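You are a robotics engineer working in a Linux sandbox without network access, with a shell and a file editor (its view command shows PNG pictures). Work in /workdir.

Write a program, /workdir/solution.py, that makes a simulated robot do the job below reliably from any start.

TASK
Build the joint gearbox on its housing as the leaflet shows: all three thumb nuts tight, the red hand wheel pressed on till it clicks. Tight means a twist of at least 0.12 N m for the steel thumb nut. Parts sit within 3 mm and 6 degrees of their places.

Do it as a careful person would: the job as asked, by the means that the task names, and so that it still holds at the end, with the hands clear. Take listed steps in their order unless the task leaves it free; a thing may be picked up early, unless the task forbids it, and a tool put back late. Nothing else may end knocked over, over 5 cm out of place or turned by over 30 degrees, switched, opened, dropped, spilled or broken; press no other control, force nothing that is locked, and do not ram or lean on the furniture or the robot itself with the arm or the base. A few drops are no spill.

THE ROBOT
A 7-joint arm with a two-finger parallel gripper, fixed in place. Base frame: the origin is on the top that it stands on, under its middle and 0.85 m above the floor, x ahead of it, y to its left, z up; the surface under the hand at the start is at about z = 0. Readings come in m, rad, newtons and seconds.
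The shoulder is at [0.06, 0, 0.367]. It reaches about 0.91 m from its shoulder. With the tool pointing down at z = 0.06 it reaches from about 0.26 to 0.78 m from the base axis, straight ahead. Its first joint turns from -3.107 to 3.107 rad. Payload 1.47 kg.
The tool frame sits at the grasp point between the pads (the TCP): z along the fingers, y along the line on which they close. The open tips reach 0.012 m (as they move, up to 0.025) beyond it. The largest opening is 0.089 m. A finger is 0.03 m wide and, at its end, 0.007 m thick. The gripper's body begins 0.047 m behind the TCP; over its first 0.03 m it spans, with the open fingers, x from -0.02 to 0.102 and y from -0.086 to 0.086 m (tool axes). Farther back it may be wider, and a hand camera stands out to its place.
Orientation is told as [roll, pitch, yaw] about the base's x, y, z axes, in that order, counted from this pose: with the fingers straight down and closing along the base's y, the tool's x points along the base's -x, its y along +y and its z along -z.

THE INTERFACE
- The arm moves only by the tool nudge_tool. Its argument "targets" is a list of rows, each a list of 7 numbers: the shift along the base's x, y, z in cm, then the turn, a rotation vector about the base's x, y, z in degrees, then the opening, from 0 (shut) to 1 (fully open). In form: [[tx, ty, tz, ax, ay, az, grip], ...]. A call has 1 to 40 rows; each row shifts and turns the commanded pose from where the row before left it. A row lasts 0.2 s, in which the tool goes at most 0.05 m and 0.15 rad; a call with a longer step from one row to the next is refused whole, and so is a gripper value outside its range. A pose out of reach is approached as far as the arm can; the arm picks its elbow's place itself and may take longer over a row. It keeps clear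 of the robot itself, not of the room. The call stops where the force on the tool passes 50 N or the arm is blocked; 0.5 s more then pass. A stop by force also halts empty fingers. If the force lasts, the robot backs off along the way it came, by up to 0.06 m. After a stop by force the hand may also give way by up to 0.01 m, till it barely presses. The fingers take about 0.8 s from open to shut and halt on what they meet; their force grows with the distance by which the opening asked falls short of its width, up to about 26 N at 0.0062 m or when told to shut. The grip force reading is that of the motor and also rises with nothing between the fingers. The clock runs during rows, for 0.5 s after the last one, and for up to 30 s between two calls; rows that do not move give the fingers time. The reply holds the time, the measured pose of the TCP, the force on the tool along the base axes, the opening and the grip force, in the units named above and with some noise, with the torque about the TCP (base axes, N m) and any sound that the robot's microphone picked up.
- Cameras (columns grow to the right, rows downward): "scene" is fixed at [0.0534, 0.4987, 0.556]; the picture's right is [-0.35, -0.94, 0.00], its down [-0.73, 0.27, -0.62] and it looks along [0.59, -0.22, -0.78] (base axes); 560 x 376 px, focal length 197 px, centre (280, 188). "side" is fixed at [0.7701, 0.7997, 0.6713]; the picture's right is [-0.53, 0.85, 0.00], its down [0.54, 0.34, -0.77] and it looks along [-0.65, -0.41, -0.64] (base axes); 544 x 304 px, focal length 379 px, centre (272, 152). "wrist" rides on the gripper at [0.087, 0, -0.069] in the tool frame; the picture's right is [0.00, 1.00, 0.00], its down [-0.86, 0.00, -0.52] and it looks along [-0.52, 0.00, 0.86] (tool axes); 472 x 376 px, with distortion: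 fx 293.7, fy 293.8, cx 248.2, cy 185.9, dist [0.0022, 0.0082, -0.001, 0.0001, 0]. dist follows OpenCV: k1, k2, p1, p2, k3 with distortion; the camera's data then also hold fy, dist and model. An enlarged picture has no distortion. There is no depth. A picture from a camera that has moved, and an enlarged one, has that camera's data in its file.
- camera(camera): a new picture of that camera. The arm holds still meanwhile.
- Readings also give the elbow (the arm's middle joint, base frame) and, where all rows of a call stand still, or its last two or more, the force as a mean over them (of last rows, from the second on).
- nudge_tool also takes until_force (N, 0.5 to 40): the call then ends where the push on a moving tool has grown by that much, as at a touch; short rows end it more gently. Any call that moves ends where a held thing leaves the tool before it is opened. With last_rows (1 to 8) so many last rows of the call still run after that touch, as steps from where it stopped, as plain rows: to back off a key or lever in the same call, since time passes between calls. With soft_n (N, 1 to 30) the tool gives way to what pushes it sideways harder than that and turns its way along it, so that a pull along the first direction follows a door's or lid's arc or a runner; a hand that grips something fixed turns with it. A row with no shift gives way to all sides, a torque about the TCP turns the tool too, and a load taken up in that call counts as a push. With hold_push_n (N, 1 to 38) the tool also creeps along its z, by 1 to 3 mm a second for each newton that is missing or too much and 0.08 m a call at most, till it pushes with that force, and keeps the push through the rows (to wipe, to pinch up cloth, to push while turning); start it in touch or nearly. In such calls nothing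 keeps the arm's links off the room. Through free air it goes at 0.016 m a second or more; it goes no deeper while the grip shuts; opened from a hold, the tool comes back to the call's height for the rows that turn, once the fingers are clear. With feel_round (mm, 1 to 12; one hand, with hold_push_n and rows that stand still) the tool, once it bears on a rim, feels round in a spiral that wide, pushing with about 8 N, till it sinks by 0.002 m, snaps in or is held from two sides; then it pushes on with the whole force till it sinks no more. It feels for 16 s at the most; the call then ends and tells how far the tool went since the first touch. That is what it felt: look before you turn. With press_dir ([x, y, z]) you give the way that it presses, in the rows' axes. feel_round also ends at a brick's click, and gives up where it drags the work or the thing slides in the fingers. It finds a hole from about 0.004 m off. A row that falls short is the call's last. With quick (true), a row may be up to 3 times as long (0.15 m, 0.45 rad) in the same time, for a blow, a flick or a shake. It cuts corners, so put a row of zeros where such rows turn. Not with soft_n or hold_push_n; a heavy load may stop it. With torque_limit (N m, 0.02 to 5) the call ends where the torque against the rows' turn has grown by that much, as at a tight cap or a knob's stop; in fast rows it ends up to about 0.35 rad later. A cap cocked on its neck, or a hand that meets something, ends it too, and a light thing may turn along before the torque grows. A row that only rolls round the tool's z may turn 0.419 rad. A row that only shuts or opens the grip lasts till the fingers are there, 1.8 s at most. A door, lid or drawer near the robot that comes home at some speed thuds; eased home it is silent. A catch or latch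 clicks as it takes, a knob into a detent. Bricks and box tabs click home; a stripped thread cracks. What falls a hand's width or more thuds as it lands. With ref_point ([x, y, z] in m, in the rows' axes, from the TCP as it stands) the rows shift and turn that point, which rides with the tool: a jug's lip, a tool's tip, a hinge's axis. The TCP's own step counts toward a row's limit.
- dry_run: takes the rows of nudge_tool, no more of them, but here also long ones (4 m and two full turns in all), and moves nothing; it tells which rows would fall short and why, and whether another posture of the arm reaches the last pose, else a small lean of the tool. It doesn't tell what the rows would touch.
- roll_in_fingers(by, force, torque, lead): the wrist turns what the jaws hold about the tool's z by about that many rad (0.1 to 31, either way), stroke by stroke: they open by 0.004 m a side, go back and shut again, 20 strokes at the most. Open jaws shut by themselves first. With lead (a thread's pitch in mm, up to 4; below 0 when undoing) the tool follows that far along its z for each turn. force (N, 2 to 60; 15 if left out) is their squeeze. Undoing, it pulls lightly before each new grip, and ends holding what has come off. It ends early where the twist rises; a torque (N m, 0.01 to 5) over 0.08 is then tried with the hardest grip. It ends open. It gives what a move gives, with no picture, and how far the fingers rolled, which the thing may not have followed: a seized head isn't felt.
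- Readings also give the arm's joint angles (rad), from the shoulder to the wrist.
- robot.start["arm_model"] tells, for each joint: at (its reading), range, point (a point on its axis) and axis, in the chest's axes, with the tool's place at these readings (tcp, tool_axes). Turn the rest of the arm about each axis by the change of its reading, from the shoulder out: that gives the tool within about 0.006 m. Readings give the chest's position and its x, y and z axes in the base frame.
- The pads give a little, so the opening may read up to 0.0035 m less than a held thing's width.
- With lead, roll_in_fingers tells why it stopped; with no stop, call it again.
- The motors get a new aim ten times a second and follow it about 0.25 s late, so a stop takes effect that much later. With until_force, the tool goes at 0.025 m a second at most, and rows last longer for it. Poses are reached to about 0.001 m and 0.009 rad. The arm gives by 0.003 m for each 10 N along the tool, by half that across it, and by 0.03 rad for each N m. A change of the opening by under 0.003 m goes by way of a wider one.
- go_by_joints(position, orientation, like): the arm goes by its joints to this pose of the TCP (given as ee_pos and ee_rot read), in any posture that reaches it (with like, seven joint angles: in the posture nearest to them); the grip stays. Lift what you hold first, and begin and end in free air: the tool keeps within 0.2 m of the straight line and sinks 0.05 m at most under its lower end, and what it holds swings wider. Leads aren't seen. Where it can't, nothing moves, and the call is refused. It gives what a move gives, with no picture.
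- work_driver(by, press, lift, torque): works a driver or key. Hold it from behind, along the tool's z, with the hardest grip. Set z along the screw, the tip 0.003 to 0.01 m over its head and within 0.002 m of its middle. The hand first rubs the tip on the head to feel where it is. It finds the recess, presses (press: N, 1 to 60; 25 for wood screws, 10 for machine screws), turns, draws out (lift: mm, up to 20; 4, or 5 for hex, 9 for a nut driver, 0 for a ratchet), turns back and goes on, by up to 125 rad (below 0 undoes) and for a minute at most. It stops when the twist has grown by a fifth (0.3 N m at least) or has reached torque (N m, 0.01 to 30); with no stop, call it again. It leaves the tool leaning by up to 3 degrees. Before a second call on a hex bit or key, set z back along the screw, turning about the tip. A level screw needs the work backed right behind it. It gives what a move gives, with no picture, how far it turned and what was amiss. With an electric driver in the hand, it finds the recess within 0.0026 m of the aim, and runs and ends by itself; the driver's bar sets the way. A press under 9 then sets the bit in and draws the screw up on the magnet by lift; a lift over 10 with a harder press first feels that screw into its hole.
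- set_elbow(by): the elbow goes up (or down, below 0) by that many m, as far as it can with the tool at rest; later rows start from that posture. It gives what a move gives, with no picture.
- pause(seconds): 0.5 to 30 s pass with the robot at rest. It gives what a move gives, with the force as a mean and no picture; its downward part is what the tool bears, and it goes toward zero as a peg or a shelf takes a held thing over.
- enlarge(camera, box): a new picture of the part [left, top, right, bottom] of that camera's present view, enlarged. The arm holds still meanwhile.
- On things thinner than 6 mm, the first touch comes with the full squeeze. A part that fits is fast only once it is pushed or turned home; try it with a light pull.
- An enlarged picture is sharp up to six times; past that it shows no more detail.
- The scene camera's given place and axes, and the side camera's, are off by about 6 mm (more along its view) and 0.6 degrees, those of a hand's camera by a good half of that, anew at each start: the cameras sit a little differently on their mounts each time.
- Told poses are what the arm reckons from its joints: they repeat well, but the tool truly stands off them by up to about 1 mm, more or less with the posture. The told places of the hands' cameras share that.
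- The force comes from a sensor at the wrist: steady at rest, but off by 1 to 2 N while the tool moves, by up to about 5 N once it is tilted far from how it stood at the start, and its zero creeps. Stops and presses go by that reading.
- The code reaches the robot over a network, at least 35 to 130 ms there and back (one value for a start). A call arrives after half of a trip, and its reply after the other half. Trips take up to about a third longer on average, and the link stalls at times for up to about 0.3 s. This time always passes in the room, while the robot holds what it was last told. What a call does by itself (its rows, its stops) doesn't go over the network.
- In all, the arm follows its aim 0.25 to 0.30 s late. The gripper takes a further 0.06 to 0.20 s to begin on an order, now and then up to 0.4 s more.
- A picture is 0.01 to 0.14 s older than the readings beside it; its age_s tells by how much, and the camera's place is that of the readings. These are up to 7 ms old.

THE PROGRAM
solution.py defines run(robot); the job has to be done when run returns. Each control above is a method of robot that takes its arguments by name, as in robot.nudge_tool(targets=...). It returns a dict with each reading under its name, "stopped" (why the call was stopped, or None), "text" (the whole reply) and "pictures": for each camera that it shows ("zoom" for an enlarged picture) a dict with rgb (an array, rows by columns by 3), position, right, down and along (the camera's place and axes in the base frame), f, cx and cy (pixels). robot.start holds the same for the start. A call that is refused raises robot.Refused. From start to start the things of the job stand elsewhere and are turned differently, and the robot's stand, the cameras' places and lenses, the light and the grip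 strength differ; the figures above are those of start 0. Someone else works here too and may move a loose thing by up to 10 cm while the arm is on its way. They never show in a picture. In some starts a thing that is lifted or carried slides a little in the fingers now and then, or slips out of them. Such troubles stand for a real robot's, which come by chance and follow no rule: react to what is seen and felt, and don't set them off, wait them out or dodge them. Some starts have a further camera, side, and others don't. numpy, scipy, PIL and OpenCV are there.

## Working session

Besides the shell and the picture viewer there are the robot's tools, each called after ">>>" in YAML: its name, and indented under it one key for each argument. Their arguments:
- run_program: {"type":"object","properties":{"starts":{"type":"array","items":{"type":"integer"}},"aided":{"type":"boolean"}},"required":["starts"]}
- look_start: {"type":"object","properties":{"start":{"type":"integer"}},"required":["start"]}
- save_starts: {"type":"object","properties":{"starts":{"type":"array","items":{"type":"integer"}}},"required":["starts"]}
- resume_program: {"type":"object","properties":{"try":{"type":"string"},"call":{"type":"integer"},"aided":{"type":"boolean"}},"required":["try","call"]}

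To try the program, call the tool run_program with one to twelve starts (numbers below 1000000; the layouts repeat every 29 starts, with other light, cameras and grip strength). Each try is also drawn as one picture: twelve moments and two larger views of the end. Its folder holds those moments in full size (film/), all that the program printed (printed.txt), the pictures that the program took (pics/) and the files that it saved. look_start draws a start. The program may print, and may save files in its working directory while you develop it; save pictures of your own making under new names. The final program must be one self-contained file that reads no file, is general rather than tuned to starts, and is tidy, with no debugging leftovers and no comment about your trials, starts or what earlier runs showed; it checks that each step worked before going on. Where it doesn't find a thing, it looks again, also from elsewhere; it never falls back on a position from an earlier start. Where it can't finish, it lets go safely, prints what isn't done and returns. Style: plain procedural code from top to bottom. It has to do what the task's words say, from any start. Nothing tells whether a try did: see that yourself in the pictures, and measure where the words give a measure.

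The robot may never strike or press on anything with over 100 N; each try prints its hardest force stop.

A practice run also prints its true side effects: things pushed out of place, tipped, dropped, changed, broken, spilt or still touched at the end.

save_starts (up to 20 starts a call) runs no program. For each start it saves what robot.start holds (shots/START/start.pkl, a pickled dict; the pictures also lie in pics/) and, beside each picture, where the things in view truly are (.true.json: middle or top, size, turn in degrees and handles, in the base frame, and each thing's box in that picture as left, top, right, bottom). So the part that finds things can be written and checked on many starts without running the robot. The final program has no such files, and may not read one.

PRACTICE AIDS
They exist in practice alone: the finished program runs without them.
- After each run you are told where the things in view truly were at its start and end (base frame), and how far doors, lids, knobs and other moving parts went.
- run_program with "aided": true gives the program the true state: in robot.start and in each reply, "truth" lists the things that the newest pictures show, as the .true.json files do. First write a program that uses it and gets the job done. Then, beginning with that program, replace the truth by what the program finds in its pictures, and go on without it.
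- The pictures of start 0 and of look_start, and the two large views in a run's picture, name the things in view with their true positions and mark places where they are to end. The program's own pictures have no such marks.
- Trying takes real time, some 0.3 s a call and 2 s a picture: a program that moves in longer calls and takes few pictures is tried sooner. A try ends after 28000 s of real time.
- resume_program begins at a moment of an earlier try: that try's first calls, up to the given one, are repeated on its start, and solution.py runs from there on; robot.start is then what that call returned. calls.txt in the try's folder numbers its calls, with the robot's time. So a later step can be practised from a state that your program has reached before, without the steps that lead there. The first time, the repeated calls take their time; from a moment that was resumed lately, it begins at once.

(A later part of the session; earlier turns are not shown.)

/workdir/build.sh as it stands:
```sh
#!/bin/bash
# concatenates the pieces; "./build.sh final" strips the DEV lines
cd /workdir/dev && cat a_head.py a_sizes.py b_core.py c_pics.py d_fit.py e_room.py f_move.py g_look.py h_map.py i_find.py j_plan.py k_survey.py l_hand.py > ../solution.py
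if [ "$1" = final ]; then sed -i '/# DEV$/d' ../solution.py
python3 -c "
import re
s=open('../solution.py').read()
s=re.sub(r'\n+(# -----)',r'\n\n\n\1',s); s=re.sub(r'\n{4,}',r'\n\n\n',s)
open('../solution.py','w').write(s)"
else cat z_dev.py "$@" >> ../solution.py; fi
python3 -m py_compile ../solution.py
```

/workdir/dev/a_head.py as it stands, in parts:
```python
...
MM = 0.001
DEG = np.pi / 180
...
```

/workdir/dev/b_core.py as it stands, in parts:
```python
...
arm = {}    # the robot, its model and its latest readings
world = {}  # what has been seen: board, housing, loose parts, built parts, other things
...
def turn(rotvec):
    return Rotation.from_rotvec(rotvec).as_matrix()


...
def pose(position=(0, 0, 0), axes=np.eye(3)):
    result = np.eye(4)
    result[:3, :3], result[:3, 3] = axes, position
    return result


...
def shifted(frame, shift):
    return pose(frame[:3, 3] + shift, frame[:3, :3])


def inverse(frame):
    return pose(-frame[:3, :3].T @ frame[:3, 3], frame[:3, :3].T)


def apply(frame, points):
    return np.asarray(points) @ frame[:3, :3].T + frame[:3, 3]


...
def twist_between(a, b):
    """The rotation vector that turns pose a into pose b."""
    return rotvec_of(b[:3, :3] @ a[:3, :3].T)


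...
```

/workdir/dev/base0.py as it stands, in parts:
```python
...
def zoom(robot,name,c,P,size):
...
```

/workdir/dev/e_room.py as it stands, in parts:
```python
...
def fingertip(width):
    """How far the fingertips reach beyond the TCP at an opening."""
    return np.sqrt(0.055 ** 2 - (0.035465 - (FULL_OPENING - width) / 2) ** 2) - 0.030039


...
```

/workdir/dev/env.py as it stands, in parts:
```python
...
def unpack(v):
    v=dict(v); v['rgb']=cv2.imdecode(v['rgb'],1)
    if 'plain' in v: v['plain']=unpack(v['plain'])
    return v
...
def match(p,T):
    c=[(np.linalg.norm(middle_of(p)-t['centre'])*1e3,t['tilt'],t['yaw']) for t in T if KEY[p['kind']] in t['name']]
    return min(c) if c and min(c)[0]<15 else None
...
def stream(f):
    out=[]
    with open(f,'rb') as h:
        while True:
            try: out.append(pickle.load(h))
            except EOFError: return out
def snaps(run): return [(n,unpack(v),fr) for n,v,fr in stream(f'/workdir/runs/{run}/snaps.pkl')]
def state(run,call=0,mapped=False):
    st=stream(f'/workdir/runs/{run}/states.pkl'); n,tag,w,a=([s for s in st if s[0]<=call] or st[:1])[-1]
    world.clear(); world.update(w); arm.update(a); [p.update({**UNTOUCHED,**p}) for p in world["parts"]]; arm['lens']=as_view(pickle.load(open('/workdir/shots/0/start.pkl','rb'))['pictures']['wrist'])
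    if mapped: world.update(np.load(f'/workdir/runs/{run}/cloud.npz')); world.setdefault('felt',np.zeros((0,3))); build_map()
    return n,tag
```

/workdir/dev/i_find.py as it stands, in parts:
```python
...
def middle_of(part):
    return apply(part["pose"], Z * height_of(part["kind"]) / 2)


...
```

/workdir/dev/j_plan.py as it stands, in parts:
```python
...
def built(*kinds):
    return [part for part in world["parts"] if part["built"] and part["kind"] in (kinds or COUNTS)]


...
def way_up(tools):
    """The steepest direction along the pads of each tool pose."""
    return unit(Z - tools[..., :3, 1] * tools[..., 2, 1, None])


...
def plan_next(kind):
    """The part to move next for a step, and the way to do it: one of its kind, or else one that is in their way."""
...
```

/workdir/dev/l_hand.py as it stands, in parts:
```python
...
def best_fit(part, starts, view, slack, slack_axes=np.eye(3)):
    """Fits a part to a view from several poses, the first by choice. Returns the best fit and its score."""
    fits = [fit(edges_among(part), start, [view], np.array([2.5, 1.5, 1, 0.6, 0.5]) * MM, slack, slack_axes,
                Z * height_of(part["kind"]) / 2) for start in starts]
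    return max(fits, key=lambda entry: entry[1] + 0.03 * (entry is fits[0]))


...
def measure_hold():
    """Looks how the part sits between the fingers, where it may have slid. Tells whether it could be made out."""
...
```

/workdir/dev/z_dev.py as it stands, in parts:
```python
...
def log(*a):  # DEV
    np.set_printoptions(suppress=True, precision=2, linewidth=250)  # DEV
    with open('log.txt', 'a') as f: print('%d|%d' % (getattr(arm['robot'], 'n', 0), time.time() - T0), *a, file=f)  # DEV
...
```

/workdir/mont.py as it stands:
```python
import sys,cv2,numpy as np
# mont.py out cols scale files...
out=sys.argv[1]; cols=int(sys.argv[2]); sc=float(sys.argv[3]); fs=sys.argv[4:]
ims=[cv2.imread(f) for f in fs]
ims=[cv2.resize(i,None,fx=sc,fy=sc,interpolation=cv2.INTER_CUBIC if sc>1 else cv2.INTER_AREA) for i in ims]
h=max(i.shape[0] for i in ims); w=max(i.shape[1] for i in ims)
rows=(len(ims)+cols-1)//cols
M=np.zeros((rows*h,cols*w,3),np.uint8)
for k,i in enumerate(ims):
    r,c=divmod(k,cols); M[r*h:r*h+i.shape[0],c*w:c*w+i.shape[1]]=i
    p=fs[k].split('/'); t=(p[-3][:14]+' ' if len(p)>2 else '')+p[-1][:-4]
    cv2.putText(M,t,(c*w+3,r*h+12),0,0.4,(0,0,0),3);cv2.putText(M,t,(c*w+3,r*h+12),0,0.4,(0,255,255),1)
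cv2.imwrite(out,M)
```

>>> run_program:
  starts: [64659,54348,46386,8968,11929,49458,2223,12006,69011,86709,50516,47284]
  aided: false

```text
start 64659: the program ran to its end; ended at 1006 s after 736 calls; force stops 0; side effects: none; picture: runs/019_start64659/film.png
truly, at the start (base frame, m): red cam shaft middle [0.379, 0.288, 0.045], turned -36.0 degrees; ball bearing middle [0.152, 0.397, 0.024], turned -113.0 degrees; brass roller middle [0.143, 0.471, 0.028], turned 173.0 degrees; brass roller middle [0.224, 0.634, 0.007], turned -9.0 degrees; brass roller middle [0.117, 0.544, 0.01], turned 25.0 degrees; brass roller middle [0.148, 0.514, 0.028], turned -95.0 degrees; brass roller middle [0.1, 0.491, 0.01], turned -5.0 degrees; brass roller middle [0.227, 0.573, 0.028], turned -94.0 degrees; brass roller middle [0.403, 0.337, 0.01], turned 169.0 degrees; brass roller middle [0.4, 0.445, 0.007], turned 90.0 degrees; blue lobed disc middle [0.197, 0.165, 0.028], turned -70.0 degrees; cover ring middle [0.32, 0.075, 0.03], turned -90.0 degrees; yellow output flange middle [0.195, 0.055, 0.037], turned -90.0 degrees; steel thumb nut middle [0.401, 0.574, 0.01], turned -129.0 degrees; steel thumb nut middle [0.303, 0.594, 0.025], turned 72.0 degrees; steel thumb nut middle [0.208, 0.446, 0.025], turned -169.0 degrees
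truly, at the end (base frame, m): red cam shaft middle [0.268, 0.31, 0.065], turned 1.0 degrees; ball bearing middle [0.268, 0.31, 0.044], turned -144.0 degrees; brass roller middle [0.215, 0.292, 0.048], turned 145.0 degrees; brass roller middle [0.304, 0.344, 0.048], turned -75.0 degrees; brass roller middle [0.316, 0.31, 0.048], turned 5.0 degrees; brass roller middle [0.216, 0.328, 0.048], turned -109.0 degrees; brass roller middle [0.304, 0.276, 0.048], turned -54.0 degrees; brass roller middle [0.239, 0.355, 0.048], turned -100.0 degrees; brass roller middle [0.274, 0.259, 0.048], turned 178.0 degrees; brass roller middle [0.274, 0.361, 0.048], turned -153.0 degrees; blue lobed disc middle [0.268, 0.31, 0.048], turned -90.0 degrees; cover ring middle [0.265, 0.309, 0.062], turned -50.0 degrees; yellow output flange middle [0.265, 0.31, 0.059], turned -91.0 degrees; steel thumb nut middle [0.317, 0.31, 0.073], turned 66.0 degrees; steel thumb nut middle [0.239, 0.355, 0.073], turned 72.0 degrees; steel thumb nut middle [0.239, 0.265, 0.073], turned 175.0 degrees
The gearbox is built.

start 54348: the program ran to its end; ended at 907 s after 663 calls; force stops 0; side effects: none; picture: runs/019_start54348/film.png
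truly, at the start (base frame, m): red cam shaft middle [0.23, 0.563, 0.045], turned -149.0 degrees; ball bearing middle [0.38, 0.517, 0.024], turned 153.0 degrees; brass roller middle [0.119, 0.674, 0.01], turned -153.0 degrees; brass roller middle [0.097, 0.59, 0.01], turned -172.0 degrees; brass roller middle [0.103, 0.38, 0.01], turned 99.0 degrees; brass roller middle [0.129, 0.597, 0.01], turned -25.0 degrees; brass roller middle [0.163, 0.769, 0.01], turned -18.0 degrees; brass roller middle [0.078, 0.56, 0.01], turned -128.0 degrees; brass roller middle [0.328, 0.731, 0.01], turned -69.0 degrees; brass roller middle [0.275, 0.522, 0.028], turned -103.0 degrees; blue lobed disc middle [0.197, 0.265, 0.028], turned -70.0 degrees; cover ring middle [0.32, 0.175, 0.03], turned -90.0 degrees; yellow output flange middle [0.195, 0.155, 0.037], turned -90.0 degrees; steel thumb nut middle [0.311, 0.673, 0.025], turned 158.0 degrees; steel thumb nut middle [0.363, 0.731, 0.007], turned 25.0 degrees; steel thumb nut middle [0.375, 0.622, 0.025], turned -161.0 degrees
truly, at the end (base frame, m): red cam shaft middle [0.268, 0.41, 0.065], turned 2.0 degrees; ball bearing middle [0.268, 0.41, 0.044], turned 154.0 degrees; brass roller middle [0.317, 0.409, 0.048], turned -171.0 degrees; brass roller middle [0.216, 0.427, 0.048], turned 172.0 degrees; brass roller middle [0.274, 0.358, 0.048], turned 72.0 degrees; brass roller middle [0.305, 0.376, 0.048], turned -63.0 degrees; brass roller middle [0.274, 0.461, 0.048], turned 115.0 degrees; brass roller middle [0.239, 0.454, 0.048], turned -157.0 degrees; brass roller middle [0.305, 0.443, 0.048], turned 67.0 degrees; brass roller middle [0.239, 0.364, 0.048], turned -94.0 degrees; blue lobed disc middle [0.268, 0.409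, 0.048], turned -1.0 degrees; cover ring middle [0.265, 0.409, 0.062], turned -10.0 degrees; yellow output flange middle [0.265, 0.41, 0.059], turned -92.0 degrees; steel thumb nut middle [0.317, 0.409, 0.073], turned 157.0 degrees; steel thumb nut middle [0.239, 0.455, 0.073], turned 109.0 degrees; steel thumb nut middle [0.239, 0.365, 0.073], turned -161.0 degrees
The gearbox is built.

start 46386: the program ran to its end; ended at 904 s after 628 calls; force stops 0; side effects: none; picture: runs/019_start46386/film.png
truly, at the start (base frame, m): red cam shaft middle [0.372, 0.498, 0.045], turned 146.0 degrees; ball bearing middle [0.378, 0.439, 0.024], turned 4.0 degrees; brass roller middle [0.12, 0.613, 0.01], turned -137.0 degrees; brass roller middle [0.09, 0.4, 0.01], turned -59.0 degrees; brass roller middle [0.186, 0.527, 0.028], turned -60.0 degrees; brass roller middle [0.274, 0.647, 0.028], turned -50.0 degrees; brass roller middle [0.217, 0.534, 0.028], turned -123.0 degrees; brass roller middle [0.377, 0.603, 0.028], turned -110.0 degrees; brass roller middle [0.412, 0.704, 0.01], turned -12.0 degrees; brass roller middle [0.309, 0.741, 0.01], turned 78.0 degrees; brass roller middle [0.175, 0.616, 0.028], turned -116.0 degrees; blue lobed disc middle [0.197, 0.265, 0.028], turned -70.0 degrees; cover ring middle [0.32, 0.175, 0.03], turned -90.0 degrees; yellow output flange middle [0.195, 0.155, 0.037], turned -90.0 degrees; steel thumb nut middle [0.12, 0.686, 0.007], turned -43.0 degrees; steel thumb nut middle [0.24, 0.706, 0.025], turned 155.0 degrees
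truly, at the end (base frame, m): red cam shaft middle [0.268, 0.409, 0.065], turned 0.0 degrees; ball bearing middle [0.268, 0.409, 0.044], turned 21.0 degrees; brass roller middle [0.239, 0.455, 0.048], turned -162.0 degrees; brass roller middle [0.216, 0.392, 0.048], turned -79.0 degrees; brass roller middle [0.274, 0.358, 0.048], turned -63.0 degrees; brass roller middle [0.317, 0.409, 0.048], turned -61.0 degrees; brass roller middle [0.239, 0.364, 0.048], turned -138.0 degrees; brass roller middle [0.305, 0.376, 0.048], turned -118.0 degrees; brass roller middle [0.305, 0.443, 0.048], turned -44.0 degrees; brass roller middle [0.216, 0.428, 0.048], turned -117.0 degrees; blue lobed disc middle [0.268, 0.409, 0.048], turned -90.0 degrees; cover ring middle [0.265, 0.41, 0.062], turned -50.0 degrees; yellow output flange middle [0.265, 0.41, 0.059], turned -91.0 degrees; steel thumb nut middle [0.239, 0.455, 0.073], turned -52.0 degrees; steel thumb nut middle [0.317, 0.409, 0.073], turned 125.0 degrees; steel thumb nut middle [0.239, 0.364, 0.073], turned 133.0 degrees
The gearbox is built.

start 8968: the program ran to its end; ended at 970 s after 693 calls; force stops 0; side effects: none; picture: runs/019_start8968/film.png
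truly, at the start (base frame, m): red cam shaft middle [0.106, 0.455, 0.008], turned 94.0 degrees; ball bearing middle [0.299, 0.019, 0.006], turned -31.0 degrees; brass roller middle [0.412, 0.577, 0.01], turned 152.0 degrees; brass roller middle [0.345, 0.536, 0.028], turned -153.0 degrees; brass roller middle [0.379, 0.656, 0.028], turned -43.0 degrees; brass roller middle [0.185, 0.496, 0.028], turned 85.0 degrees; brass roller middle [0.383, 0.509, 0.028], turned 135.0 degrees; brass roller middle [0.408, 0.267, 0.01], turned 67.0 degrees; brass roller middle [0.251, 0.592, 0.028], turned -132.0 degrees; brass roller middle [0.377, 0.389, 0.028], turned -157.0 degrees; brass roller middle [0.118, 0.64, 0.01], turned -174.0 degrees; blue lobed disc middle [0.197, 0.215, 0.028], turned -70.0 degrees; cover ring middle [0.32, 0.125, 0.03], turned -90.0 degrees; yellow output flange middle [0.109, 0.355, 0.019], turned -33.0 degrees; steel thumb nut middle [0.42, 0.633, 0.007], turned -117.0 degrees; steel thumb nut middle [0.295, 0.68, 0.011], turned 154.0 degrees
truly, at the end (base frame, m): red cam shaft middle [0.269, 0.36, 0.065], turned 1.0 degrees; ball bearing middle [0.269, 0.36, 0.044], turned 13.0 degrees; brass roller middle [0.24, 0.405, 0.048], turned 134.0 degrees; brass roller middle [0.217, 0.378, 0.048], turned -135.0 degrees; brass roller middle [0.306, 0.393, 0.048], turned -29.0 degrees; brass roller middle [0.275, 0.309, 0.048], turned 66.0 degrees; brass roller middle [0.306, 0.326, 0.048], turned 152.0 degrees; brass roller middle [0.217, 0.342, 0.048], turned 88.0 degrees; brass roller middle [0.318, 0.36, 0.048], turned -157.0 degrees; brass roller middle [0.239, 0.315, 0.048], turned -148.0 degrees; brass roller middle [0.275, 0.411,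 0.048], turned 151.0 degrees; blue lobed disc middle [0.269, 0.36, 0.048], turned -90.0 degrees; cover ring middle [0.266, 0.36, 0.062], turned -50.0 degrees; yellow output flange middle [0.266, 0.36, 0.059], turned -90.0 degrees; steel thumb nut middle [0.318, 0.36, 0.073], turned -148.0 degrees; steel thumb nut middle [0.24, 0.405, 0.073], turned 154.0 degrees
The gearbox is built.

start 11929: the program ran to its end; ended at 1075 s after 803 calls; force stops 0; side effects: none; picture: runs/019_start11929/film.png
truly, at the start (base frame, m): red cam shaft middle [0.15, 0.482, 0.045], turned 34.0 degrees; ball bearing middle [0.167, 0.424, 0.024], turned -80.0 degrees; brass roller middle [0.382, 0.435, 0.028], turned -91.0 degrees; brass roller middle [0.389, 0.468, 0.028], turned 151.0 degrees; brass roller middle [0.178, 0.652, 0.01], turned -177.0 degrees; brass roller middle [0.409, 0.383, 0.01], turned 148.0 degrees; brass roller middle [0.29, 0.211, 0.028], turned 44.0 degrees; brass roller middle [0.41, 0.517, 0.01], turned 3.0 degrees; brass roller middle [0.169, 0.275, 0.028], turned 95.0 degrees; brass roller middle [0.097, 0.546, 0.01], turned -36.0 degrees; brass roller middle [0.095, 0.471, 0.01], turned -94.0 degrees; blue lobed disc middle [0.197, 0.165, 0.028], turned -70.0 degrees; cover ring middle [0.32, 0.075, 0.03], turned -90.0 degrees; yellow output flange middle [0.122, 0.336, 0.027], turned 155.0 degrees; steel thumb nut middle [0.128, 0.656, 0.007], turned 152.0 degrees; steel thumb nut middle [0.264, 0.458, 0.025], turned 9.0 degrees
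truly, at the end (base frame, m): red cam shaft middle [0.269, 0.31, 0.065], turned -5.0 degrees; ball bearing middle [0.268, 0.31, 0.044], turned -94.0 degrees; brass roller middle [0.216, 0.328, 0.048], turned -73.0 degrees; brass roller middle [0.305, 0.277, 0.048], turned 120.0 degrees; brass roller middle [0.305, 0.343, 0.048], turned 143.0 degrees; brass roller middle [0.274, 0.259, 0.048], turned 151.0 degrees; brass roller middle [0.317, 0.31, 0.048], turned -4.0 degrees; brass roller middle [0.217, 0.292, 0.048], turned 102.0 degrees; brass roller middle [0.274, 0.361, 0.048], turned -84.0 degrees; brass roller middle [0.24, 0.354, 0.048], turned -120.0 degrees; blue lobed disc middle [0.268, 0.31, 0.048], turned -90.0 degrees; cover ring middle [0.265, 0.31, 0.062], turned -50.0 degrees; yellow output flange middle [0.265, 0.31, 0.059], turned 89.0 degrees; steel thumb nut middle [0.317, 0.31, 0.073], turned -11.0 degrees; steel thumb nut middle [0.239, 0.265, 0.073], turned -7.0 degrees; steel thumb nut middle [0.239, 0.355, 0.073], turned -161.0 degrees
The gearbox is built.

start 49458: the program ran to its end; ended at 1058 s after 762 calls; force stops 0; side effects: none; picture: runs/019_start49458/film.png
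truly, at the start (base frame, m): red cam shaft middle [0.371, 0.613, 0.045], turned -111.0 degrees; ball bearing middle [0.3, 0.293, 0.024], turned 169.0 degrees; brass roller middle [0.384, 0.53, 0.028], turned -48.0 degrees; brass roller middle [0.168, 0.739, 0.007], turned 175.0 degrees; brass roller middle [0.129, 0.531, 0.01], turned 20.0 degrees; brass roller middle [0.137, 0.753, 0.01], turned -71.0 degrees; brass roller middle [0.156, 0.566, 0.028], turned -115.0 degrees; brass roller middle [0.386, 0.343, 0.028], turned 48.0 degrees; brass roller middle [0.177, 0.787, 0.01], turned 61.0 degrees; brass roller middle [0.1, 0.525, 0.01], turned -3.0 degrees; brass roller middle [0.162, 0.363, 0.028], turned -7.0 degrees; blue lobed disc middle [0.197, 0.265, 0.028], turned -70.0 degrees; cover ring middle [0.32, 0.175, 0.03], turned -90.0 degrees; yellow output flange middle [0.086, 0.388, 0.019], turned -2.0 degrees; steel thumb nut middle [0.376, 0.449, 0.025], turned 99.0 degrees; steel thumb nut middle [0.275, 0.518, 0.025], turned 94.0 degrees
truly, at the end (base frame, m): red cam shaft middle [0.268, 0.41, 0.065], turned 0.0 degrees; ball bearing middle [0.268, 0.41, 0.044], turned -176.0 degrees; brass roller middle [0.217, 0.392, 0.048], turned -40.0 degrees; brass roller middle [0.305, 0.443, 0.048], turned 60.0 degrees; brass roller middle [0.305, 0.377, 0.048], turned -10.0 degrees; brass roller middle [0.239, 0.455, 0.048], turned -160.0 degrees; brass roller middle [0.216, 0.428, 0.048], turned -127.0 degrees; brass roller middle [0.274, 0.359, 0.048], turned 59.0 degrees; brass roller middle [0.274, 0.462, 0.048], turned -118.0 degrees; brass roller middle [0.317, 0.41, 0.048], turned -43.0 degrees; brass roller middle [0.239, 0.365, 0.048],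 turned -3.0 degrees; blue lobed disc middle [0.268, 0.41, 0.048], turned -90.0 degrees; cover ring middle [0.266, 0.41, 0.062], turned -50.0 degrees; yellow output flange middle [0.266, 0.41, 0.059], turned -1.0 degrees; steel thumb nut middle [0.317, 0.41, 0.073], turned 99.0 degrees; steel thumb nut middle [0.239, 0.365, 0.073], turned 95.0 degrees
The gearbox is built.

start 2223: the program ran to its end; ended at 900 s after 657 calls; force stops 0; side effects: none; picture: runs/019_start2223/film.png
truly, at the start (base frame, m): red cam shaft middle [0.108, 0.574, 0.027], turned 114.0 degrees; ball bearing middle [0.192, 0.468, 0.024], turned -10.0 degrees; brass roller middle [0.175, 0.689, 0.01], turned 22.0 degrees; brass roller middle [0.27, 0.512, 0.028], turned -61.0 degrees; brass roller middle [0.101, 0.51, 0.01], turned -151.0 degrees; brass roller middle [0.159, 0.561, 0.028], turned 75.0 degrees; brass roller middle [0.34, 0.653, 0.028], turned -166.0 degrees; brass roller middle [0.398, 0.576, 0.01], turned -98.0 degrees; brass roller middle [0.38, 0.364, 0.028], turned 74.0 degrees; brass roller middle [0.154, 0.511, 0.028], turned 22.0 degrees; brass roller middle [0.402, 0.446, 0.01], turned -97.0 degrees; blue lobed disc middle [0.105, 0.392, 0.02], turned 150.0 degrees; cover ring middle [0.32, 0.125, 0.03], turned -90.0 degrees; yellow output flange middle [0.195, 0.105, 0.037], turned -90.0 degrees; steel thumb nut middle [0.276, 0.644, 0.025], turned 86.0 degrees; steel thumb nut middle [0.318, 0.467, 0.025], turned -15.0 degrees
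truly, at the end (base frame, m): red cam shaft middle [0.268, 0.36, 0.065], turned 1.0 degrees; ball bearing middle [0.268, 0.36, 0.044], turned -40.0 degrees; brass roller middle [0.275, 0.411, 0.048], turned 17.0 degrees; brass roller middle [0.274, 0.308, 0.048], turned -75.0 degrees; brass roller middle [0.216, 0.378, 0.048], turned -163.0 degrees; brass roller middle [0.317, 0.36, 0.048], turned 59.0 degrees; brass roller middle [0.305, 0.393, 0.048], turned -175.0 degrees; brass roller middle [0.239, 0.405, 0.048], turned 22.0 degrees; brass roller middle [0.239, 0.315, 0.048], turned 77.0 degrees; brass roller middle [0.305, 0.326, 0.048], turned -1.0 degrees; brass roller middle [0.216, 0.342, 0.048], turned 97.0 degrees; blue lobed disc middle [0.268, 0.36, 0.048], turned 90.0 degrees; cover ring middle [0.266, 0.36, 0.062], turned -50.0 degrees; yellow output flange middle [0.265, 0.36, 0.059], turned -89.0 degrees; steel thumb nut middle [0.239, 0.405, 0.073], turned 84.0 degrees; steel thumb nut middle [0.239, 0.315, 0.073], turned -16.0 degrees
The gearbox is built.

start 12006: the program ran to its end; ended at 899 s after 714 calls; force stops 0; side effects: none; picture: runs/019_start12006/film.png
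truly, at the start (base frame, m): red cam shaft middle [0.388, 0.296, 0.045], turned -44.0 degrees; ball bearing middle [0.283, 0.294, 0.024], turned 93.0 degrees; brass roller middle [0.121, 0.697, 0.01], turned -115.0 degrees; brass roller middle [0.345, 0.567, 0.028], turned -163.0 degrees; brass roller middle [0.087, 0.552, 0.01], turned -173.0 degrees; brass roller middle [0.237, 0.543, 0.028], turned 63.0 degrees; brass roller middle [0.115, 0.652, 0.01], turned 97.0 degrees; brass roller middle [0.169, 0.355, 0.028], turned -169.0 degrees; brass roller middle [0.16, 0.713, 0.028], turned 23.0 degrees; brass roller middle [0.132, 0.416, 0.01], turned 150.0 degrees; brass roller middle [0.378, 0.492, 0.028], turned -43.0 degrees; blue lobed disc middle [0.197, 0.265, 0.028], turned -70.0 degrees; cover ring middle [0.32, 0.175, 0.03], turned -90.0 degrees; yellow output flange middle [0.195, 0.155, 0.037], turned -90.0 degrees; steel thumb nut middle [0.318, 0.737, 0.01], turned 0.0 degrees; steel thumb nut middle [0.21, 0.656, 0.025], turned -165.0 degrees
truly, at the end (base frame, m): red cam shaft middle [0.268, 0.41, 0.065], turned 1.0 degrees; ball bearing middle [0.268, 0.41, 0.044], turned 109.0 degrees; brass roller middle [0.274, 0.461, 0.048], turned -117.0 degrees; brass roller middle [0.305, 0.376, 0.048], turned -178.0 degrees; brass roller middle [0.317, 0.409, 0.048], turned 167.0 degrees; brass roller middle [0.239, 0.365, 0.048], turned 45.0 degrees; brass roller middle [0.239, 0.455, 0.048], turned 75.0 degrees; brass roller middle [0.216, 0.392, 0.048], turned -154.0 degrees; brass roller middle [0.305, 0.443, 0.048], turned 17.0 degrees; brass roller middle [0.274, 0.358, 0.048], turned -30.0 degrees; blue lobed disc middle [0.268, 0.41,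 0.048], turned 0.0 degrees; cover ring middle [0.265, 0.41, 0.062], turned -10.0 degrees; yellow output flange middle [0.266, 0.41, 0.059], turned -91.0 degrees; steel thumb nut middle [0.239, 0.455, 0.073], turned 169.0 degrees; steel thumb nut middle [0.317, 0.41, 0.073], turned -169.0 degrees; steel thumb nut middle [0.239, 0.365, 0.073], turned -88.0 degrees
The gearbox is built.

start 69011: the program ran to its end; ended at 1194 s after 992 calls; force stops 0; side effects: none; picture: runs/019_start69011/film.png
truly, at the start (base frame, m): red cam shaft middle [0.186, 0.759, 0.009], turned 4.0 degrees; ball bearing middle [0.378, 0.307, 0.024], turned 170.0 degrees; brass roller middle [0.077, 0.678, 0.01], turned 160.0 degrees; brass roller middle [0.402, 0.732, 0.01], turned 152.0 degrees; brass roller middle [0.288, 0.279, 0.028], turned 140.0 degrees; brass roller middle [0.12, 0.406, 0.007], turned 91.0 degrees; brass roller middle [0.127, 0.696, 0.007], turned 89.0 degrees; brass roller middle [0.106, 0.755, 0.01], turned -106.0 degrees; brass roller middle [0.195, 0.677, 0.028], turned 79.0 degrees; brass roller middle [0.363, 0.644, 0.028], turned 103.0 degrees; brass roller middle [0.257, 0.633, 0.028], turned -54.0 degrees; blue lobed disc middle [0.197, 0.265, 0.028], turned -70.0 degrees; cover ring middle [0.32, 0.175, 0.03], turned -90.0 degrees; yellow output flange middle [0.195, 0.155, 0.037], turned -90.0 degrees; steel thumb nut middle [0.31, 0.664, 0.025], turned 8.0 degrees; steel thumb nut middle [0.209, 0.525, 0.025], turned -153.0 degrees
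truly, at the end (base frame, m): red cam shaft middle [0.269, 0.41, 0.065], turned 1.0 degrees; ball bearing middle [0.269, 0.41, 0.044], turned 158.0 degrees; brass roller middle [0.318, 0.41, 0.048], turned 139.0 degrees; brass roller middle [0.239, 0.456, 0.048], turned -38.0 degrees; brass roller middle [0.24, 0.365, 0.048], turned 152.0 degrees; brass roller middle [0.217, 0.393, 0.048], turned 179.0 degrees; brass roller middle [0.275, 0.461, 0.048], turned 35.0 degrees; brass roller middle [0.306, 0.444, 0.048], turned 75.0 degrees; brass roller middle [0.216, 0.428, 0.048], turned 70.0 degrees; brass roller middle [0.306, 0.377, 0.048], turned 104.0 degrees; brass roller middle [0.275, 0.359, 0.048], turned -85.0 degrees; blue lobed disc middle [0.269, 0.411, 0.048], turned -90.0 degrees; cover ring middle [0.265, 0.411, 0.062], turned -130.0 degrees; yellow output flange middle [0.266, 0.411, 0.059], turned -91.0 degrees; steel thumb nut middle [0.24, 0.455, 0.073], turned 23.0 degrees; steel thumb nut middle [0.24, 0.365, 0.073], turned -161.0 degrees
The gearbox is built.

start 86709: the program ran to its end; ended at 1077 s after 772 calls; force stops 0; side effects: none; picture: runs/019_start86709/film.png
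truly, at the start (base frame, m): red cam shaft middle [0.115, 0.503, 0.027], turned 47.0 degrees; ball bearing middle [0.407, 0.527, 0.016], turned -87.0 degrees; brass roller middle [0.318, 0.727, 0.01], turned 135.0 degrees; brass roller middle [0.13, 0.619, 0.007], turned -89.0 degrees; brass roller middle [0.308, 0.548, 0.028], turned 67.0 degrees; brass roller middle [0.259, 0.734, 0.01], turned 56.0 degrees; brass roller middle [0.106, 0.626, 0.01], turned -139.0 degrees; brass roller middle [0.364, 0.339, 0.028], turned 117.0 degrees; brass roller middle [0.399, 0.669, 0.01], turned -121.0 degrees; brass roller middle [0.206, 0.684, 0.028], turned 81.0 degrees; brass roller middle [0.397, 0.633, 0.01], turned -60.0 degrees; blue lobed disc middle [0.197, 0.265, 0.028], turned -70.0 degrees; cover ring middle [0.32, 0.175, 0.03], turned -90.0 degrees; yellow output flange middle [0.195, 0.155, 0.037], turned -90.0 degrees; steel thumb nut middle [0.379, 0.426, 0.025], turned -87.0 degrees; steel thumb nut middle [0.352, 0.597, 0.025], turned -156.0 degrees
truly, at the end (base frame, m): red cam shaft middle [0.268, 0.41, 0.065], turned 1.0 degrees; ball bearing middle [0.268, 0.41, 0.044], turned 111.0 degrees; brass roller middle [0.317, 0.409, 0.048], turned -157.0 degrees; brass roller middle [0.274, 0.46, 0.048], turned 70.0 degrees; brass roller middle [0.274, 0.358, 0.048], turned 68.0 degrees; brass roller middle [0.305, 0.443, 0.048], turned 62.0 degrees; brass roller middle [0.305, 0.376, 0.048], turned -161.0 degrees; brass roller middle [0.239, 0.364, 0.048], turned 120.0 degrees; brass roller middle [0.239, 0.454, 0.048], turned 15.0 degrees; brass roller middle [0.216, 0.427, 0.048], turned 73.0 degrees; brass roller middle [0.216, 0.392, 0.048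], turned 120.0 degrees; blue lobed disc middle [0.268, 0.41, 0.048], turned -91.0 degrees; cover ring middle [0.266, 0.409, 0.062], turned -50.0 degrees; yellow output flange middle [0.266, 0.41, 0.059], turned -92.0 degrees; steel thumb nut middle [0.239, 0.364, 0.073], turned -71.0 degrees; steel thumb nut middle [0.239, 0.455, 0.073], turned -156.0 degrees
The gearbox is built.

start 50516: the program ran to its end; ended at 851 s after 630 calls; force stops 0; side effects: none; picture: runs/019_start50516/film.png
truly, at the start (base frame, m): red cam shaft middle [0.082, 0.397, 0.027], turned 106.0 degrees; ball bearing middle [0.368, 0.252, 0.024], turned 158.0 degrees; brass roller middle [0.358, 0.696, 0.01], turned 157.0 degrees; brass roller middle [0.358, 0.592, 0.028], turned -70.0 degrees; brass roller middle [0.409, 0.49, 0.01], turned -60.0 degrees; brass roller middle [0.099, 0.592, 0.01], turned 157.0 degrees; brass roller middle [0.156, 0.465, 0.028], turned 53.0 degrees; brass roller middle [0.114, 0.671, 0.01], turned -172.0 degrees; brass roller middle [0.282, 0.519, 0.028], turned 82.0 degrees; brass roller middle [0.17, 0.553, 0.028], turned 108.0 degrees; blue lobed disc middle [0.105, 0.283, 0.02], turned 10.0 degrees; cover ring middle [0.32, 0.125, 0.03], turned -90.0 degrees; yellow output flange middle [0.195, 0.105, 0.037], turned -90.0 degrees; steel thumb nut middle [0.434, 0.663, 0.007], turned -25.0 degrees; steel thumb nut middle [0.114, 0.552, 0.007], turned 92.0 degrees; steel thumb nut middle [0.401, 0.37, 0.01], turned -90.0 degrees
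truly, at the end (base frame, m): red cam shaft middle [0.269, 0.36, 0.065], turned 0.0 degrees; ball bearing middle [0.268, 0.36, 0.044], turned -171.0 degrees; brass roller middle [0.274, 0.411, 0.048], turned -49.0 degrees; brass roller middle [0.317, 0.36, 0.048], turned -93.0 degrees; brass roller middle [0.305, 0.327, 0.048], turned -69.0 degrees; brass roller middle [0.24, 0.405, 0.048], turned 126.0 degrees; brass roller middle [0.274, 0.309, 0.048], turned 36.0 degrees; brass roller middle [0.305, 0.394, 0.048], turned 155.0 degrees; brass roller middle [0.216, 0.343, 0.048], turned 89.0 degrees; brass roller middle [0.216, 0.378, 0.048], turned 109.0 degrees; blue lobed disc middle [0.268, 0.36, 0.048], turned -90.0 degrees; cover ring middle [0.265, 0.36, 0.062], turned -50.0 degrees; yellow output flange middle [0.266, 0.36, 0.059], turned -90.0 degrees; steel thumb nut middle [0.239, 0.405, 0.073], turned 90.0 degrees; steel thumb nut middle [0.317, 0.36, 0.073], turned 64.0 degrees; steel thumb nut middle [0.239, 0.315, 0.073], turned -58.0 degrees
The gearbox is built.

start 47284: the program ran to its end; ended at 1005 s after 769 calls; force stops 0; side effects: none; picture: runs/019_start47284/film.png
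truly, at the start (base frame, m): red cam shaft middle [0.418, 0.494, 0.009], turned 85.0 degrees; ball bearing middle [0.385, 0.343, 0.024], turned 95.0 degrees; brass roller middle [0.339, 0.741, 0.01], turned -103.0 degrees; brass roller middle [0.408, 0.627, 0.01], turned 36.0 degrees; brass roller middle [0.254, 0.269, 0.028], turned 170.0 degrees; brass roller middle [0.155, 0.567, 0.028], turned -21.0 degrees; brass roller middle [0.099, 0.506, 0.01], turned 55.0 degrees; brass roller middle [0.288, 0.302, 0.028], turned 121.0 degrees; brass roller middle [0.157, 0.45, 0.028], turned -87.0 degrees; brass roller middle [0.088, 0.446, 0.01], turned -150.0 degrees; brass roller middle [0.112, 0.654, 0.01], turned -54.0 degrees; blue lobed disc middle [0.108, 0.36, 0.021], turned -172.0 degrees; cover ring middle [0.32, 0.175, 0.03], turned -90.0 degrees; yellow output flange middle [0.195, 0.155, 0.037], turned -90.0 degrees; steel thumb nut middle [0.117, 0.741, 0.007], turned 9.0 degrees; steel thumb nut middle [0.215, 0.736, 0.007], turned -30.0 degrees
truly, at the end (base frame, m): red cam shaft middle [0.269, 0.41, 0.065], turned 0.0 degrees; ball bearing middle [0.269, 0.409, 0.044], turned 109.0 degrees; brass roller middle [0.275, 0.46, 0.048], turned 61.0 degrees; brass roller middle [0.24, 0.454, 0.048], turned -9.0 degrees; brass roller middle [0.216, 0.392, 0.048], turned -170.0 degrees; brass roller middle [0.216, 0.427, 0.048], turned -35.0 degrees; brass roller middle [0.318, 0.409, 0.048], turned 28.0 degrees; brass roller middle [0.239, 0.365, 0.048], turned 133.0 degrees; brass roller middle [0.274, 0.358, 0.048], turned -113.0 degrees; brass roller middle [0.305, 0.376, 0.048], turned -175.0 degrees; brass roller middle [0.305, 0.443, 0.048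], turned -77.0 degrees; blue lobed disc middle [0.269, 0.409, 0.048], turned 180.0 degrees; cover ring middle [0.265, 0.409, 0.062], turned -50.0 degrees; yellow output flange middle [0.266, 0.41, 0.059], turned -91.0 degrees; steel thumb nut middle [0.239, 0.455, 0.073], turned -81.0 degrees; steel thumb nut middle [0.239, 0.365, 0.073], turned 46.0 degrees
The gearbox is built.
```

```bash
cd /workdir; python3 - <<'E'
import glob,os,cv2,numpy as np
last=[]
for d in sorted(glob.glob('runs/019_*')):
    fs=sorted(glob.glob(d+'/pics/*zoom.png'),key=lambda f:int(os.path.basename(f).split('_')[0]))
    last.append(fs[-2])
os.system('python3 mont.py /tmp/m4.png 6 0.5 '+' '.join(last))
ims=[cv2.resize(cv2.imread(d+'/film.png')[400:600,970:1280],(236,152),interpolation=cv2.INTER_AREA) for d in sorted(glob.glob('runs/019_*'))]
a=cv2.imread('/tmp/m4.png'); b=np.vstack([np.hstack(ims[:6]),np.hstack(ims[6:])]); b=cv2.resize(b,(a.shape[1],int(b.shape[0]*a.shape[1]/b.shape[1])))
cv2.imwrite('/tmp/m4.png',np.vstack([a,b]))
fs=sorted(glob.glob('runs/019_start11929/pics/*zoom.png'),key=lambda f:int(os.path.basename(f).split('_')[0]))
os.system('python3 mont.py /tmp/m5.png 7 0.45 '+' '.join(fs[-35:]))
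E
```

```text
(no output)
```

View /tmp/m4.png

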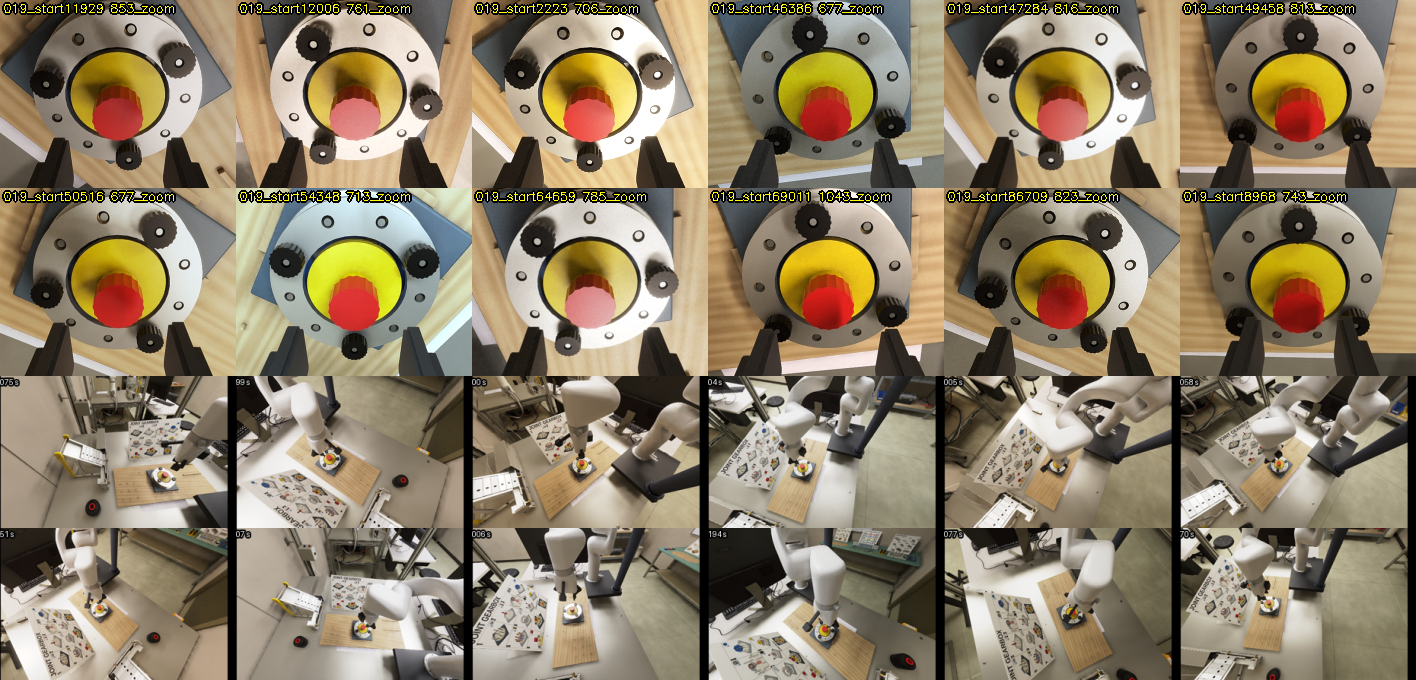

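View /tmp/m5.png

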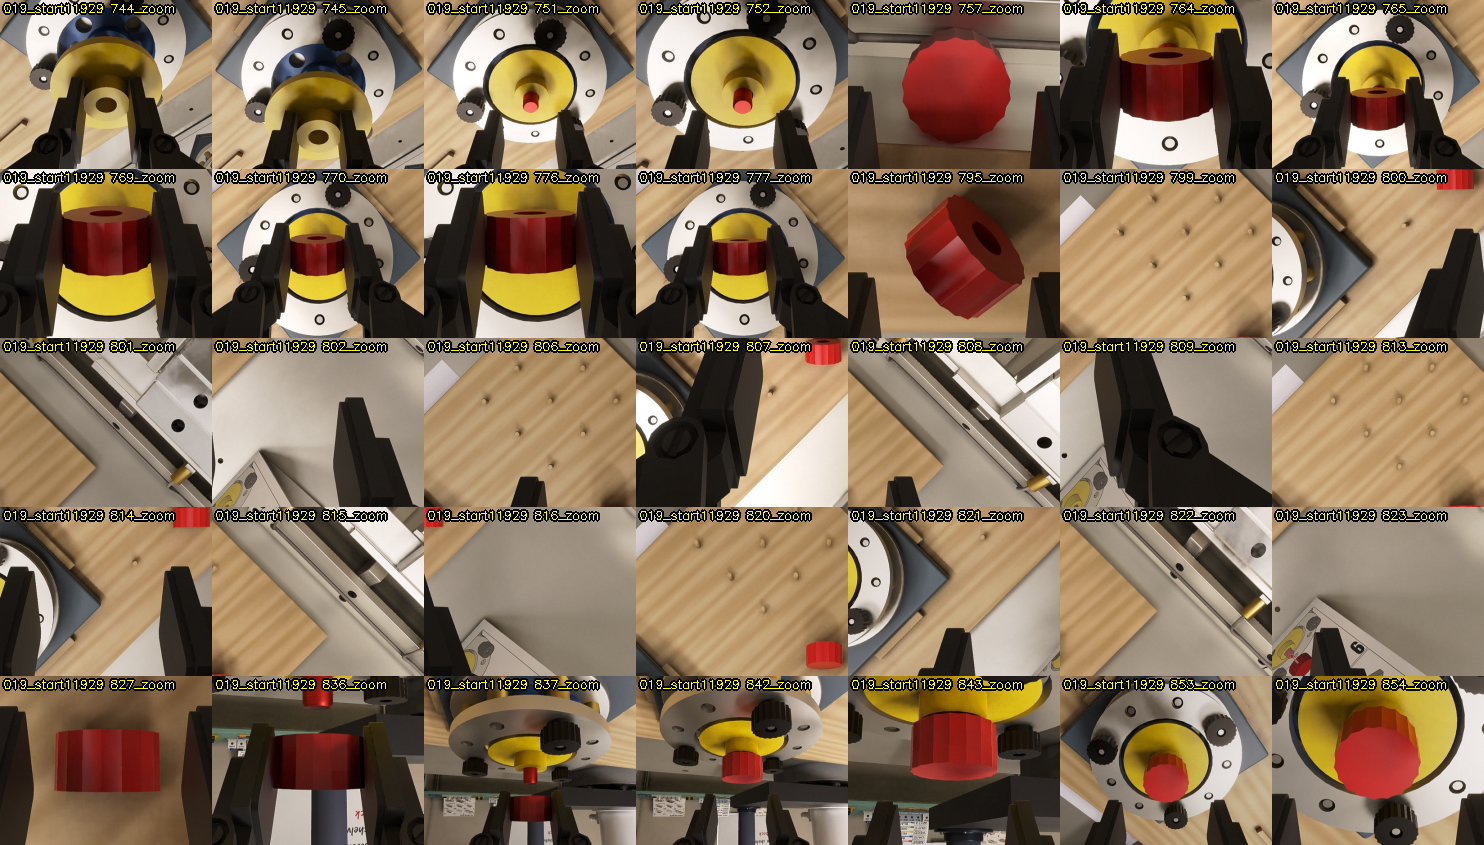

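```bash
cd /workdir && ./build.sh && cat > /tmp/t10.py <<'E'
exec(open('/workdir/dev/env.py').read())
S.log=lambda *a:0
import re
for run in sys.argv[1:]:
    sc={}
    for l in open(f'runs/{run}/log.txt'):
        m=re.match(r'(\d+)\|\d+ +hold (\w+) ([\d.]+).* w ([\d.]+)',l)
        if m: sc[int(m[1])]=(m[2],float(m[3]),float(m[4]))
    for name,v,fr in stream(f'runs/{run}/snaps.pkl'):
        if '_hold_' not in name: continue
        n=int(name[1:5]); kind,score,w=sc[n]
        if score>0.84: continue
        v=unpack(v); state(run,n); arm['tool']=v['camera']@inverse(arm['mount']); arm['width']=w*MM
        part={'kind':kind,'pose':fr[0]}; world['parts']=built()
        up,across=way_up(arm['tool']),arm['tool'][:3,1]; pinch=apply(arm['tool'],Z*(fingertip(arm['width'])-5*MM))
        A=np.column_stack([np.cross(across,up),across,up]); t=time.time()
        starts=[pose(pinch-up*sl*MM,turn(across*sw*DEG))@shifted(part['pose'],-pinch) for sw in (-25,25,-40,40,-55,55) for sl in (0,-4,4,8,12)]
        f,s=best_fit(part,starts,v,[.3*MM,.3*MM,1.5*MM,DEG,4*DEG,2*DEG],A)
        print(run,n,kind,'%.2f -> %.2f'%(score,s),(twist_between(fr[0],f)@A/DEG).round(),((middle_of({**part,'pose':f})-middle_of(part))@A*1e3).round(1),'%.1fs'%(time.time()-t),flush=True)
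E
OMP_NUM_THREADS=1 python3 /tmp/t10.py $(ls -d runs/018_* runs/016_* runs/015_* | sed 's#runs/##') > /tmp/t10.out 2>&1; wc -l /tmp/t10.out; awk '$6>$4+0.025 || $4<0.7' /tmp/t10.out | cut -c1-120
```

```text
10 /tmp/t10.out
  File "/tmp/t10.py", line 9, in <module>
                     ~~~~~~^^^^^^^^^^^^^^^^^^^^^^^^^
  File "<string>", line 46, in stream
FileNotFoundError: [Errno 2] No such file or directory: 'runs/015_start109/snaps.pkl'
```

```bash
cd /workdir && R=$(ls runs/01[4-8]_*/snaps.pkl | cut -d/ -f2); echo $R | wc -w; OMP_NUM_THREADS=1 timeout 550 python3 /tmp/t10.py $R > /tmp/t10.out 2>&1; wc -l /tmp/t10.out; awk '$6>$4+0.025 || $4<0.7' /tmp/t10.out | cut -c1-120; cat runs/01[5-8]*/log.txt | awk '$2=="hold"{b=int($4*20)/20; h[b]++} END{for(k in h) print k,h[k]}' | sort -n | tr '\n' ';'
```

```text
46
76 /tmp/t10.out
018_start184 661 wheel 0.48 -> 0.53 [  0. -26.   1.] [ 4.5 -0.1 -1.4] 0.6s
0.45 1;0.7 3;0.75 11;0.8 47;0.85 147;0.9 172;0.95 270;1 4;
```

```bash
cd /workdir && ls runs/018_start184 | grep -E "s06[5-9]"; awk -F'|' '$1>=649 && $1<=668' runs/018_start184/log.txt | sed -E 's/joints allow a turn[^/]*\///; s/ +/ /g' | cut -c1-200; grep -A8 -E "WHEEL \[ *4[78]" runs/01[2-6]*/log.txt | grep -E "WHEEL|grip|hold|send" | sed -E 's/joints allow a turn[^/]*\///; s/ +/ /g; s/runs.//; s/.log.txt//' | cut -c1-150;  python3 mont.py /tmp/m6.png 3 0.7 runs/018_start184/s06[5-6]*wheel.jpg
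```

```text
s0654_close_wheel.jpg
s0661_hold_wheel.jpg
s0672_close_wheel.jpg
649|2323 seat flange 0.83 [0.53 0.18 0.66] [-0.08 0.02 0. ] misfit 0.0
649|2325 WHEEL [ 48.55 330.46 17.75] tilt 42 lean 15 slant 57 cost 3.6
654|2336 close wheel 0.85 0.91 [0.01 0.31 0.13] [1.25 0.1 0.2 ]
657|2342 grip 33.7 of 33.0 [ 0.16 -2.01 2.31] [ 0.06 0.42 -0.25]
661|2357 hold wheel 0.48 [ 1.32 -0.08 -4.17] [ -0.03 -16.35 -0.03] w 33.7
666|2375 send {'until_force': 3} err [-0.2 0.07 15.12] F [ 0.3 -0.9 1.1] w 33.7 stopped in row 3: the force on the tool changed by as much as was asked; the commanded pose now lies on the row's line, 
668|2383 WHEEL [ 79.81 190.01 27. ] tilt 0 lean 0 slant 0 cost 0.3
013_start68:767|3109 WHEEL [ 48.64 331.27 17.67] tilt 43 lean 8 slant 50 cost 2.6
013_start68-774|3125 grip 33.6 of 33.0 [ 0.55 0.51 -0.84] [ 0.5 -0.19 -0.18]
013_start68-778|3137 hold wheel 0.88 [0.05 0.21 0.67] [-0.03 0.5 0. ] w 33.6
016_start126:679|2325 WHEEL [ 48.42 331.35 17.79] tilt 43 lean 45 slant 2 cost 3.7
016_start126-686|2342 grip 33.9 of 33.0 [-0.55 -0.12 -1.14] [ 0.13 -0.53 -0.26]
016_start126-691|2357 hold wheel 0.81 [-0.1 -0.05 0.4 ] [ 0.06 -1.96 0.01] w 33.9
```

View /tmp/m6.png

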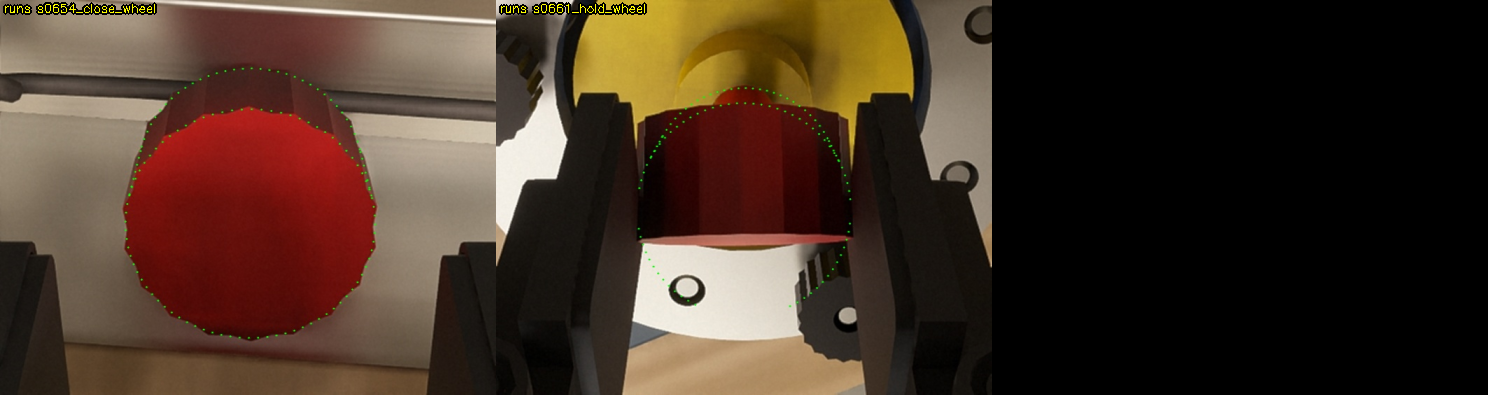

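```bash
cd /workdir && grep -E " hold " runs/01[1-8]*/log.txt | awk '$4<0.76' | sed -E 's/ +/ /g; s/runs.//; s/.log.txt//' | cut -c1-130; cat runs/01[1-8]*/log.txt | grep -c " hold "
```

```text
011_start54:207|876 hold shaft 0.75 [ 0.01 -0.13 -11.76] [-0.75 -1.68 -0.29] w 12.0
013_start86:194|706 hold shaft 0.68 [ 0.03 -0.56 -0.18] [ 0.26 0.03 -0.18] w 11.9
015_start132:786|4033 hold nut 0.74 [-0.16 0.41 1.42] [-0.5 -3.35 -0.1 ] w 21.9
015_start132:791|4042 hold nut 0.75 [-0.05 0.06 -0.22] [ 0.02 -0.83 0. ] w 21.9
016_start124:728|2063 hold nut 0.74 [-3.39 0.01 3.95] [-0.01 2.66 -0. ] w 20.9
018_start181:670|2251 hold nut 0.73 [0.04 0.03 2.56] [-0.13 -1.25 -0.01] w 22.0
018_start184:661|2357 hold wheel 0.48 [ 1.32 -0.08 -4.17] [ -0.03 -16.35 -0.03] w 33.7
1407
```

```bash
cd /workdir && cat > /tmp/t11.py <<'E'
exec(open('/workdir/dev/env.py').read())
S.log=lambda *a:print(*a); S.snap=lambda *a:0
run='018_start184'; state(run,649,True); p,w=plan_next('wheel')
v=[unpack(v) for n,v,f in stream(f'runs/{run}/snaps.pkl') if n.startswith('s0661')][0]
arm['tool']=v['camera']@inverse(arm['mount']); arm['width']=.0337; arm['held']=p; arm['hold']=w['hold']
for k in (764,769,776):
    im=cv2.imread(f'runs/019_start11929/pics/{k}_zoom.png')[...,::-1]
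    S.close_up=lambda *a:{**{x:y for x,y in v.items() if x!='tones'},'rgb':cv2.resize(im,v['rgb'].shape[1::-1])}
    S.measure_hold()
E
python3 /tmp/t11.py
```

```text
 hold wheel 0.52 [-1.909  0.064 -2.66 ] [-0.304 12.782  0.212] w 33.7
 hold wheel 0.47 [-2.475  0.053 -0.062] [ 0.075 20.895 -0.219] w 33.7
 hold wheel 0.41 [  0.103  -0.282 -10.523] [ 0.482  3.752 -0.547] w 33.7
```

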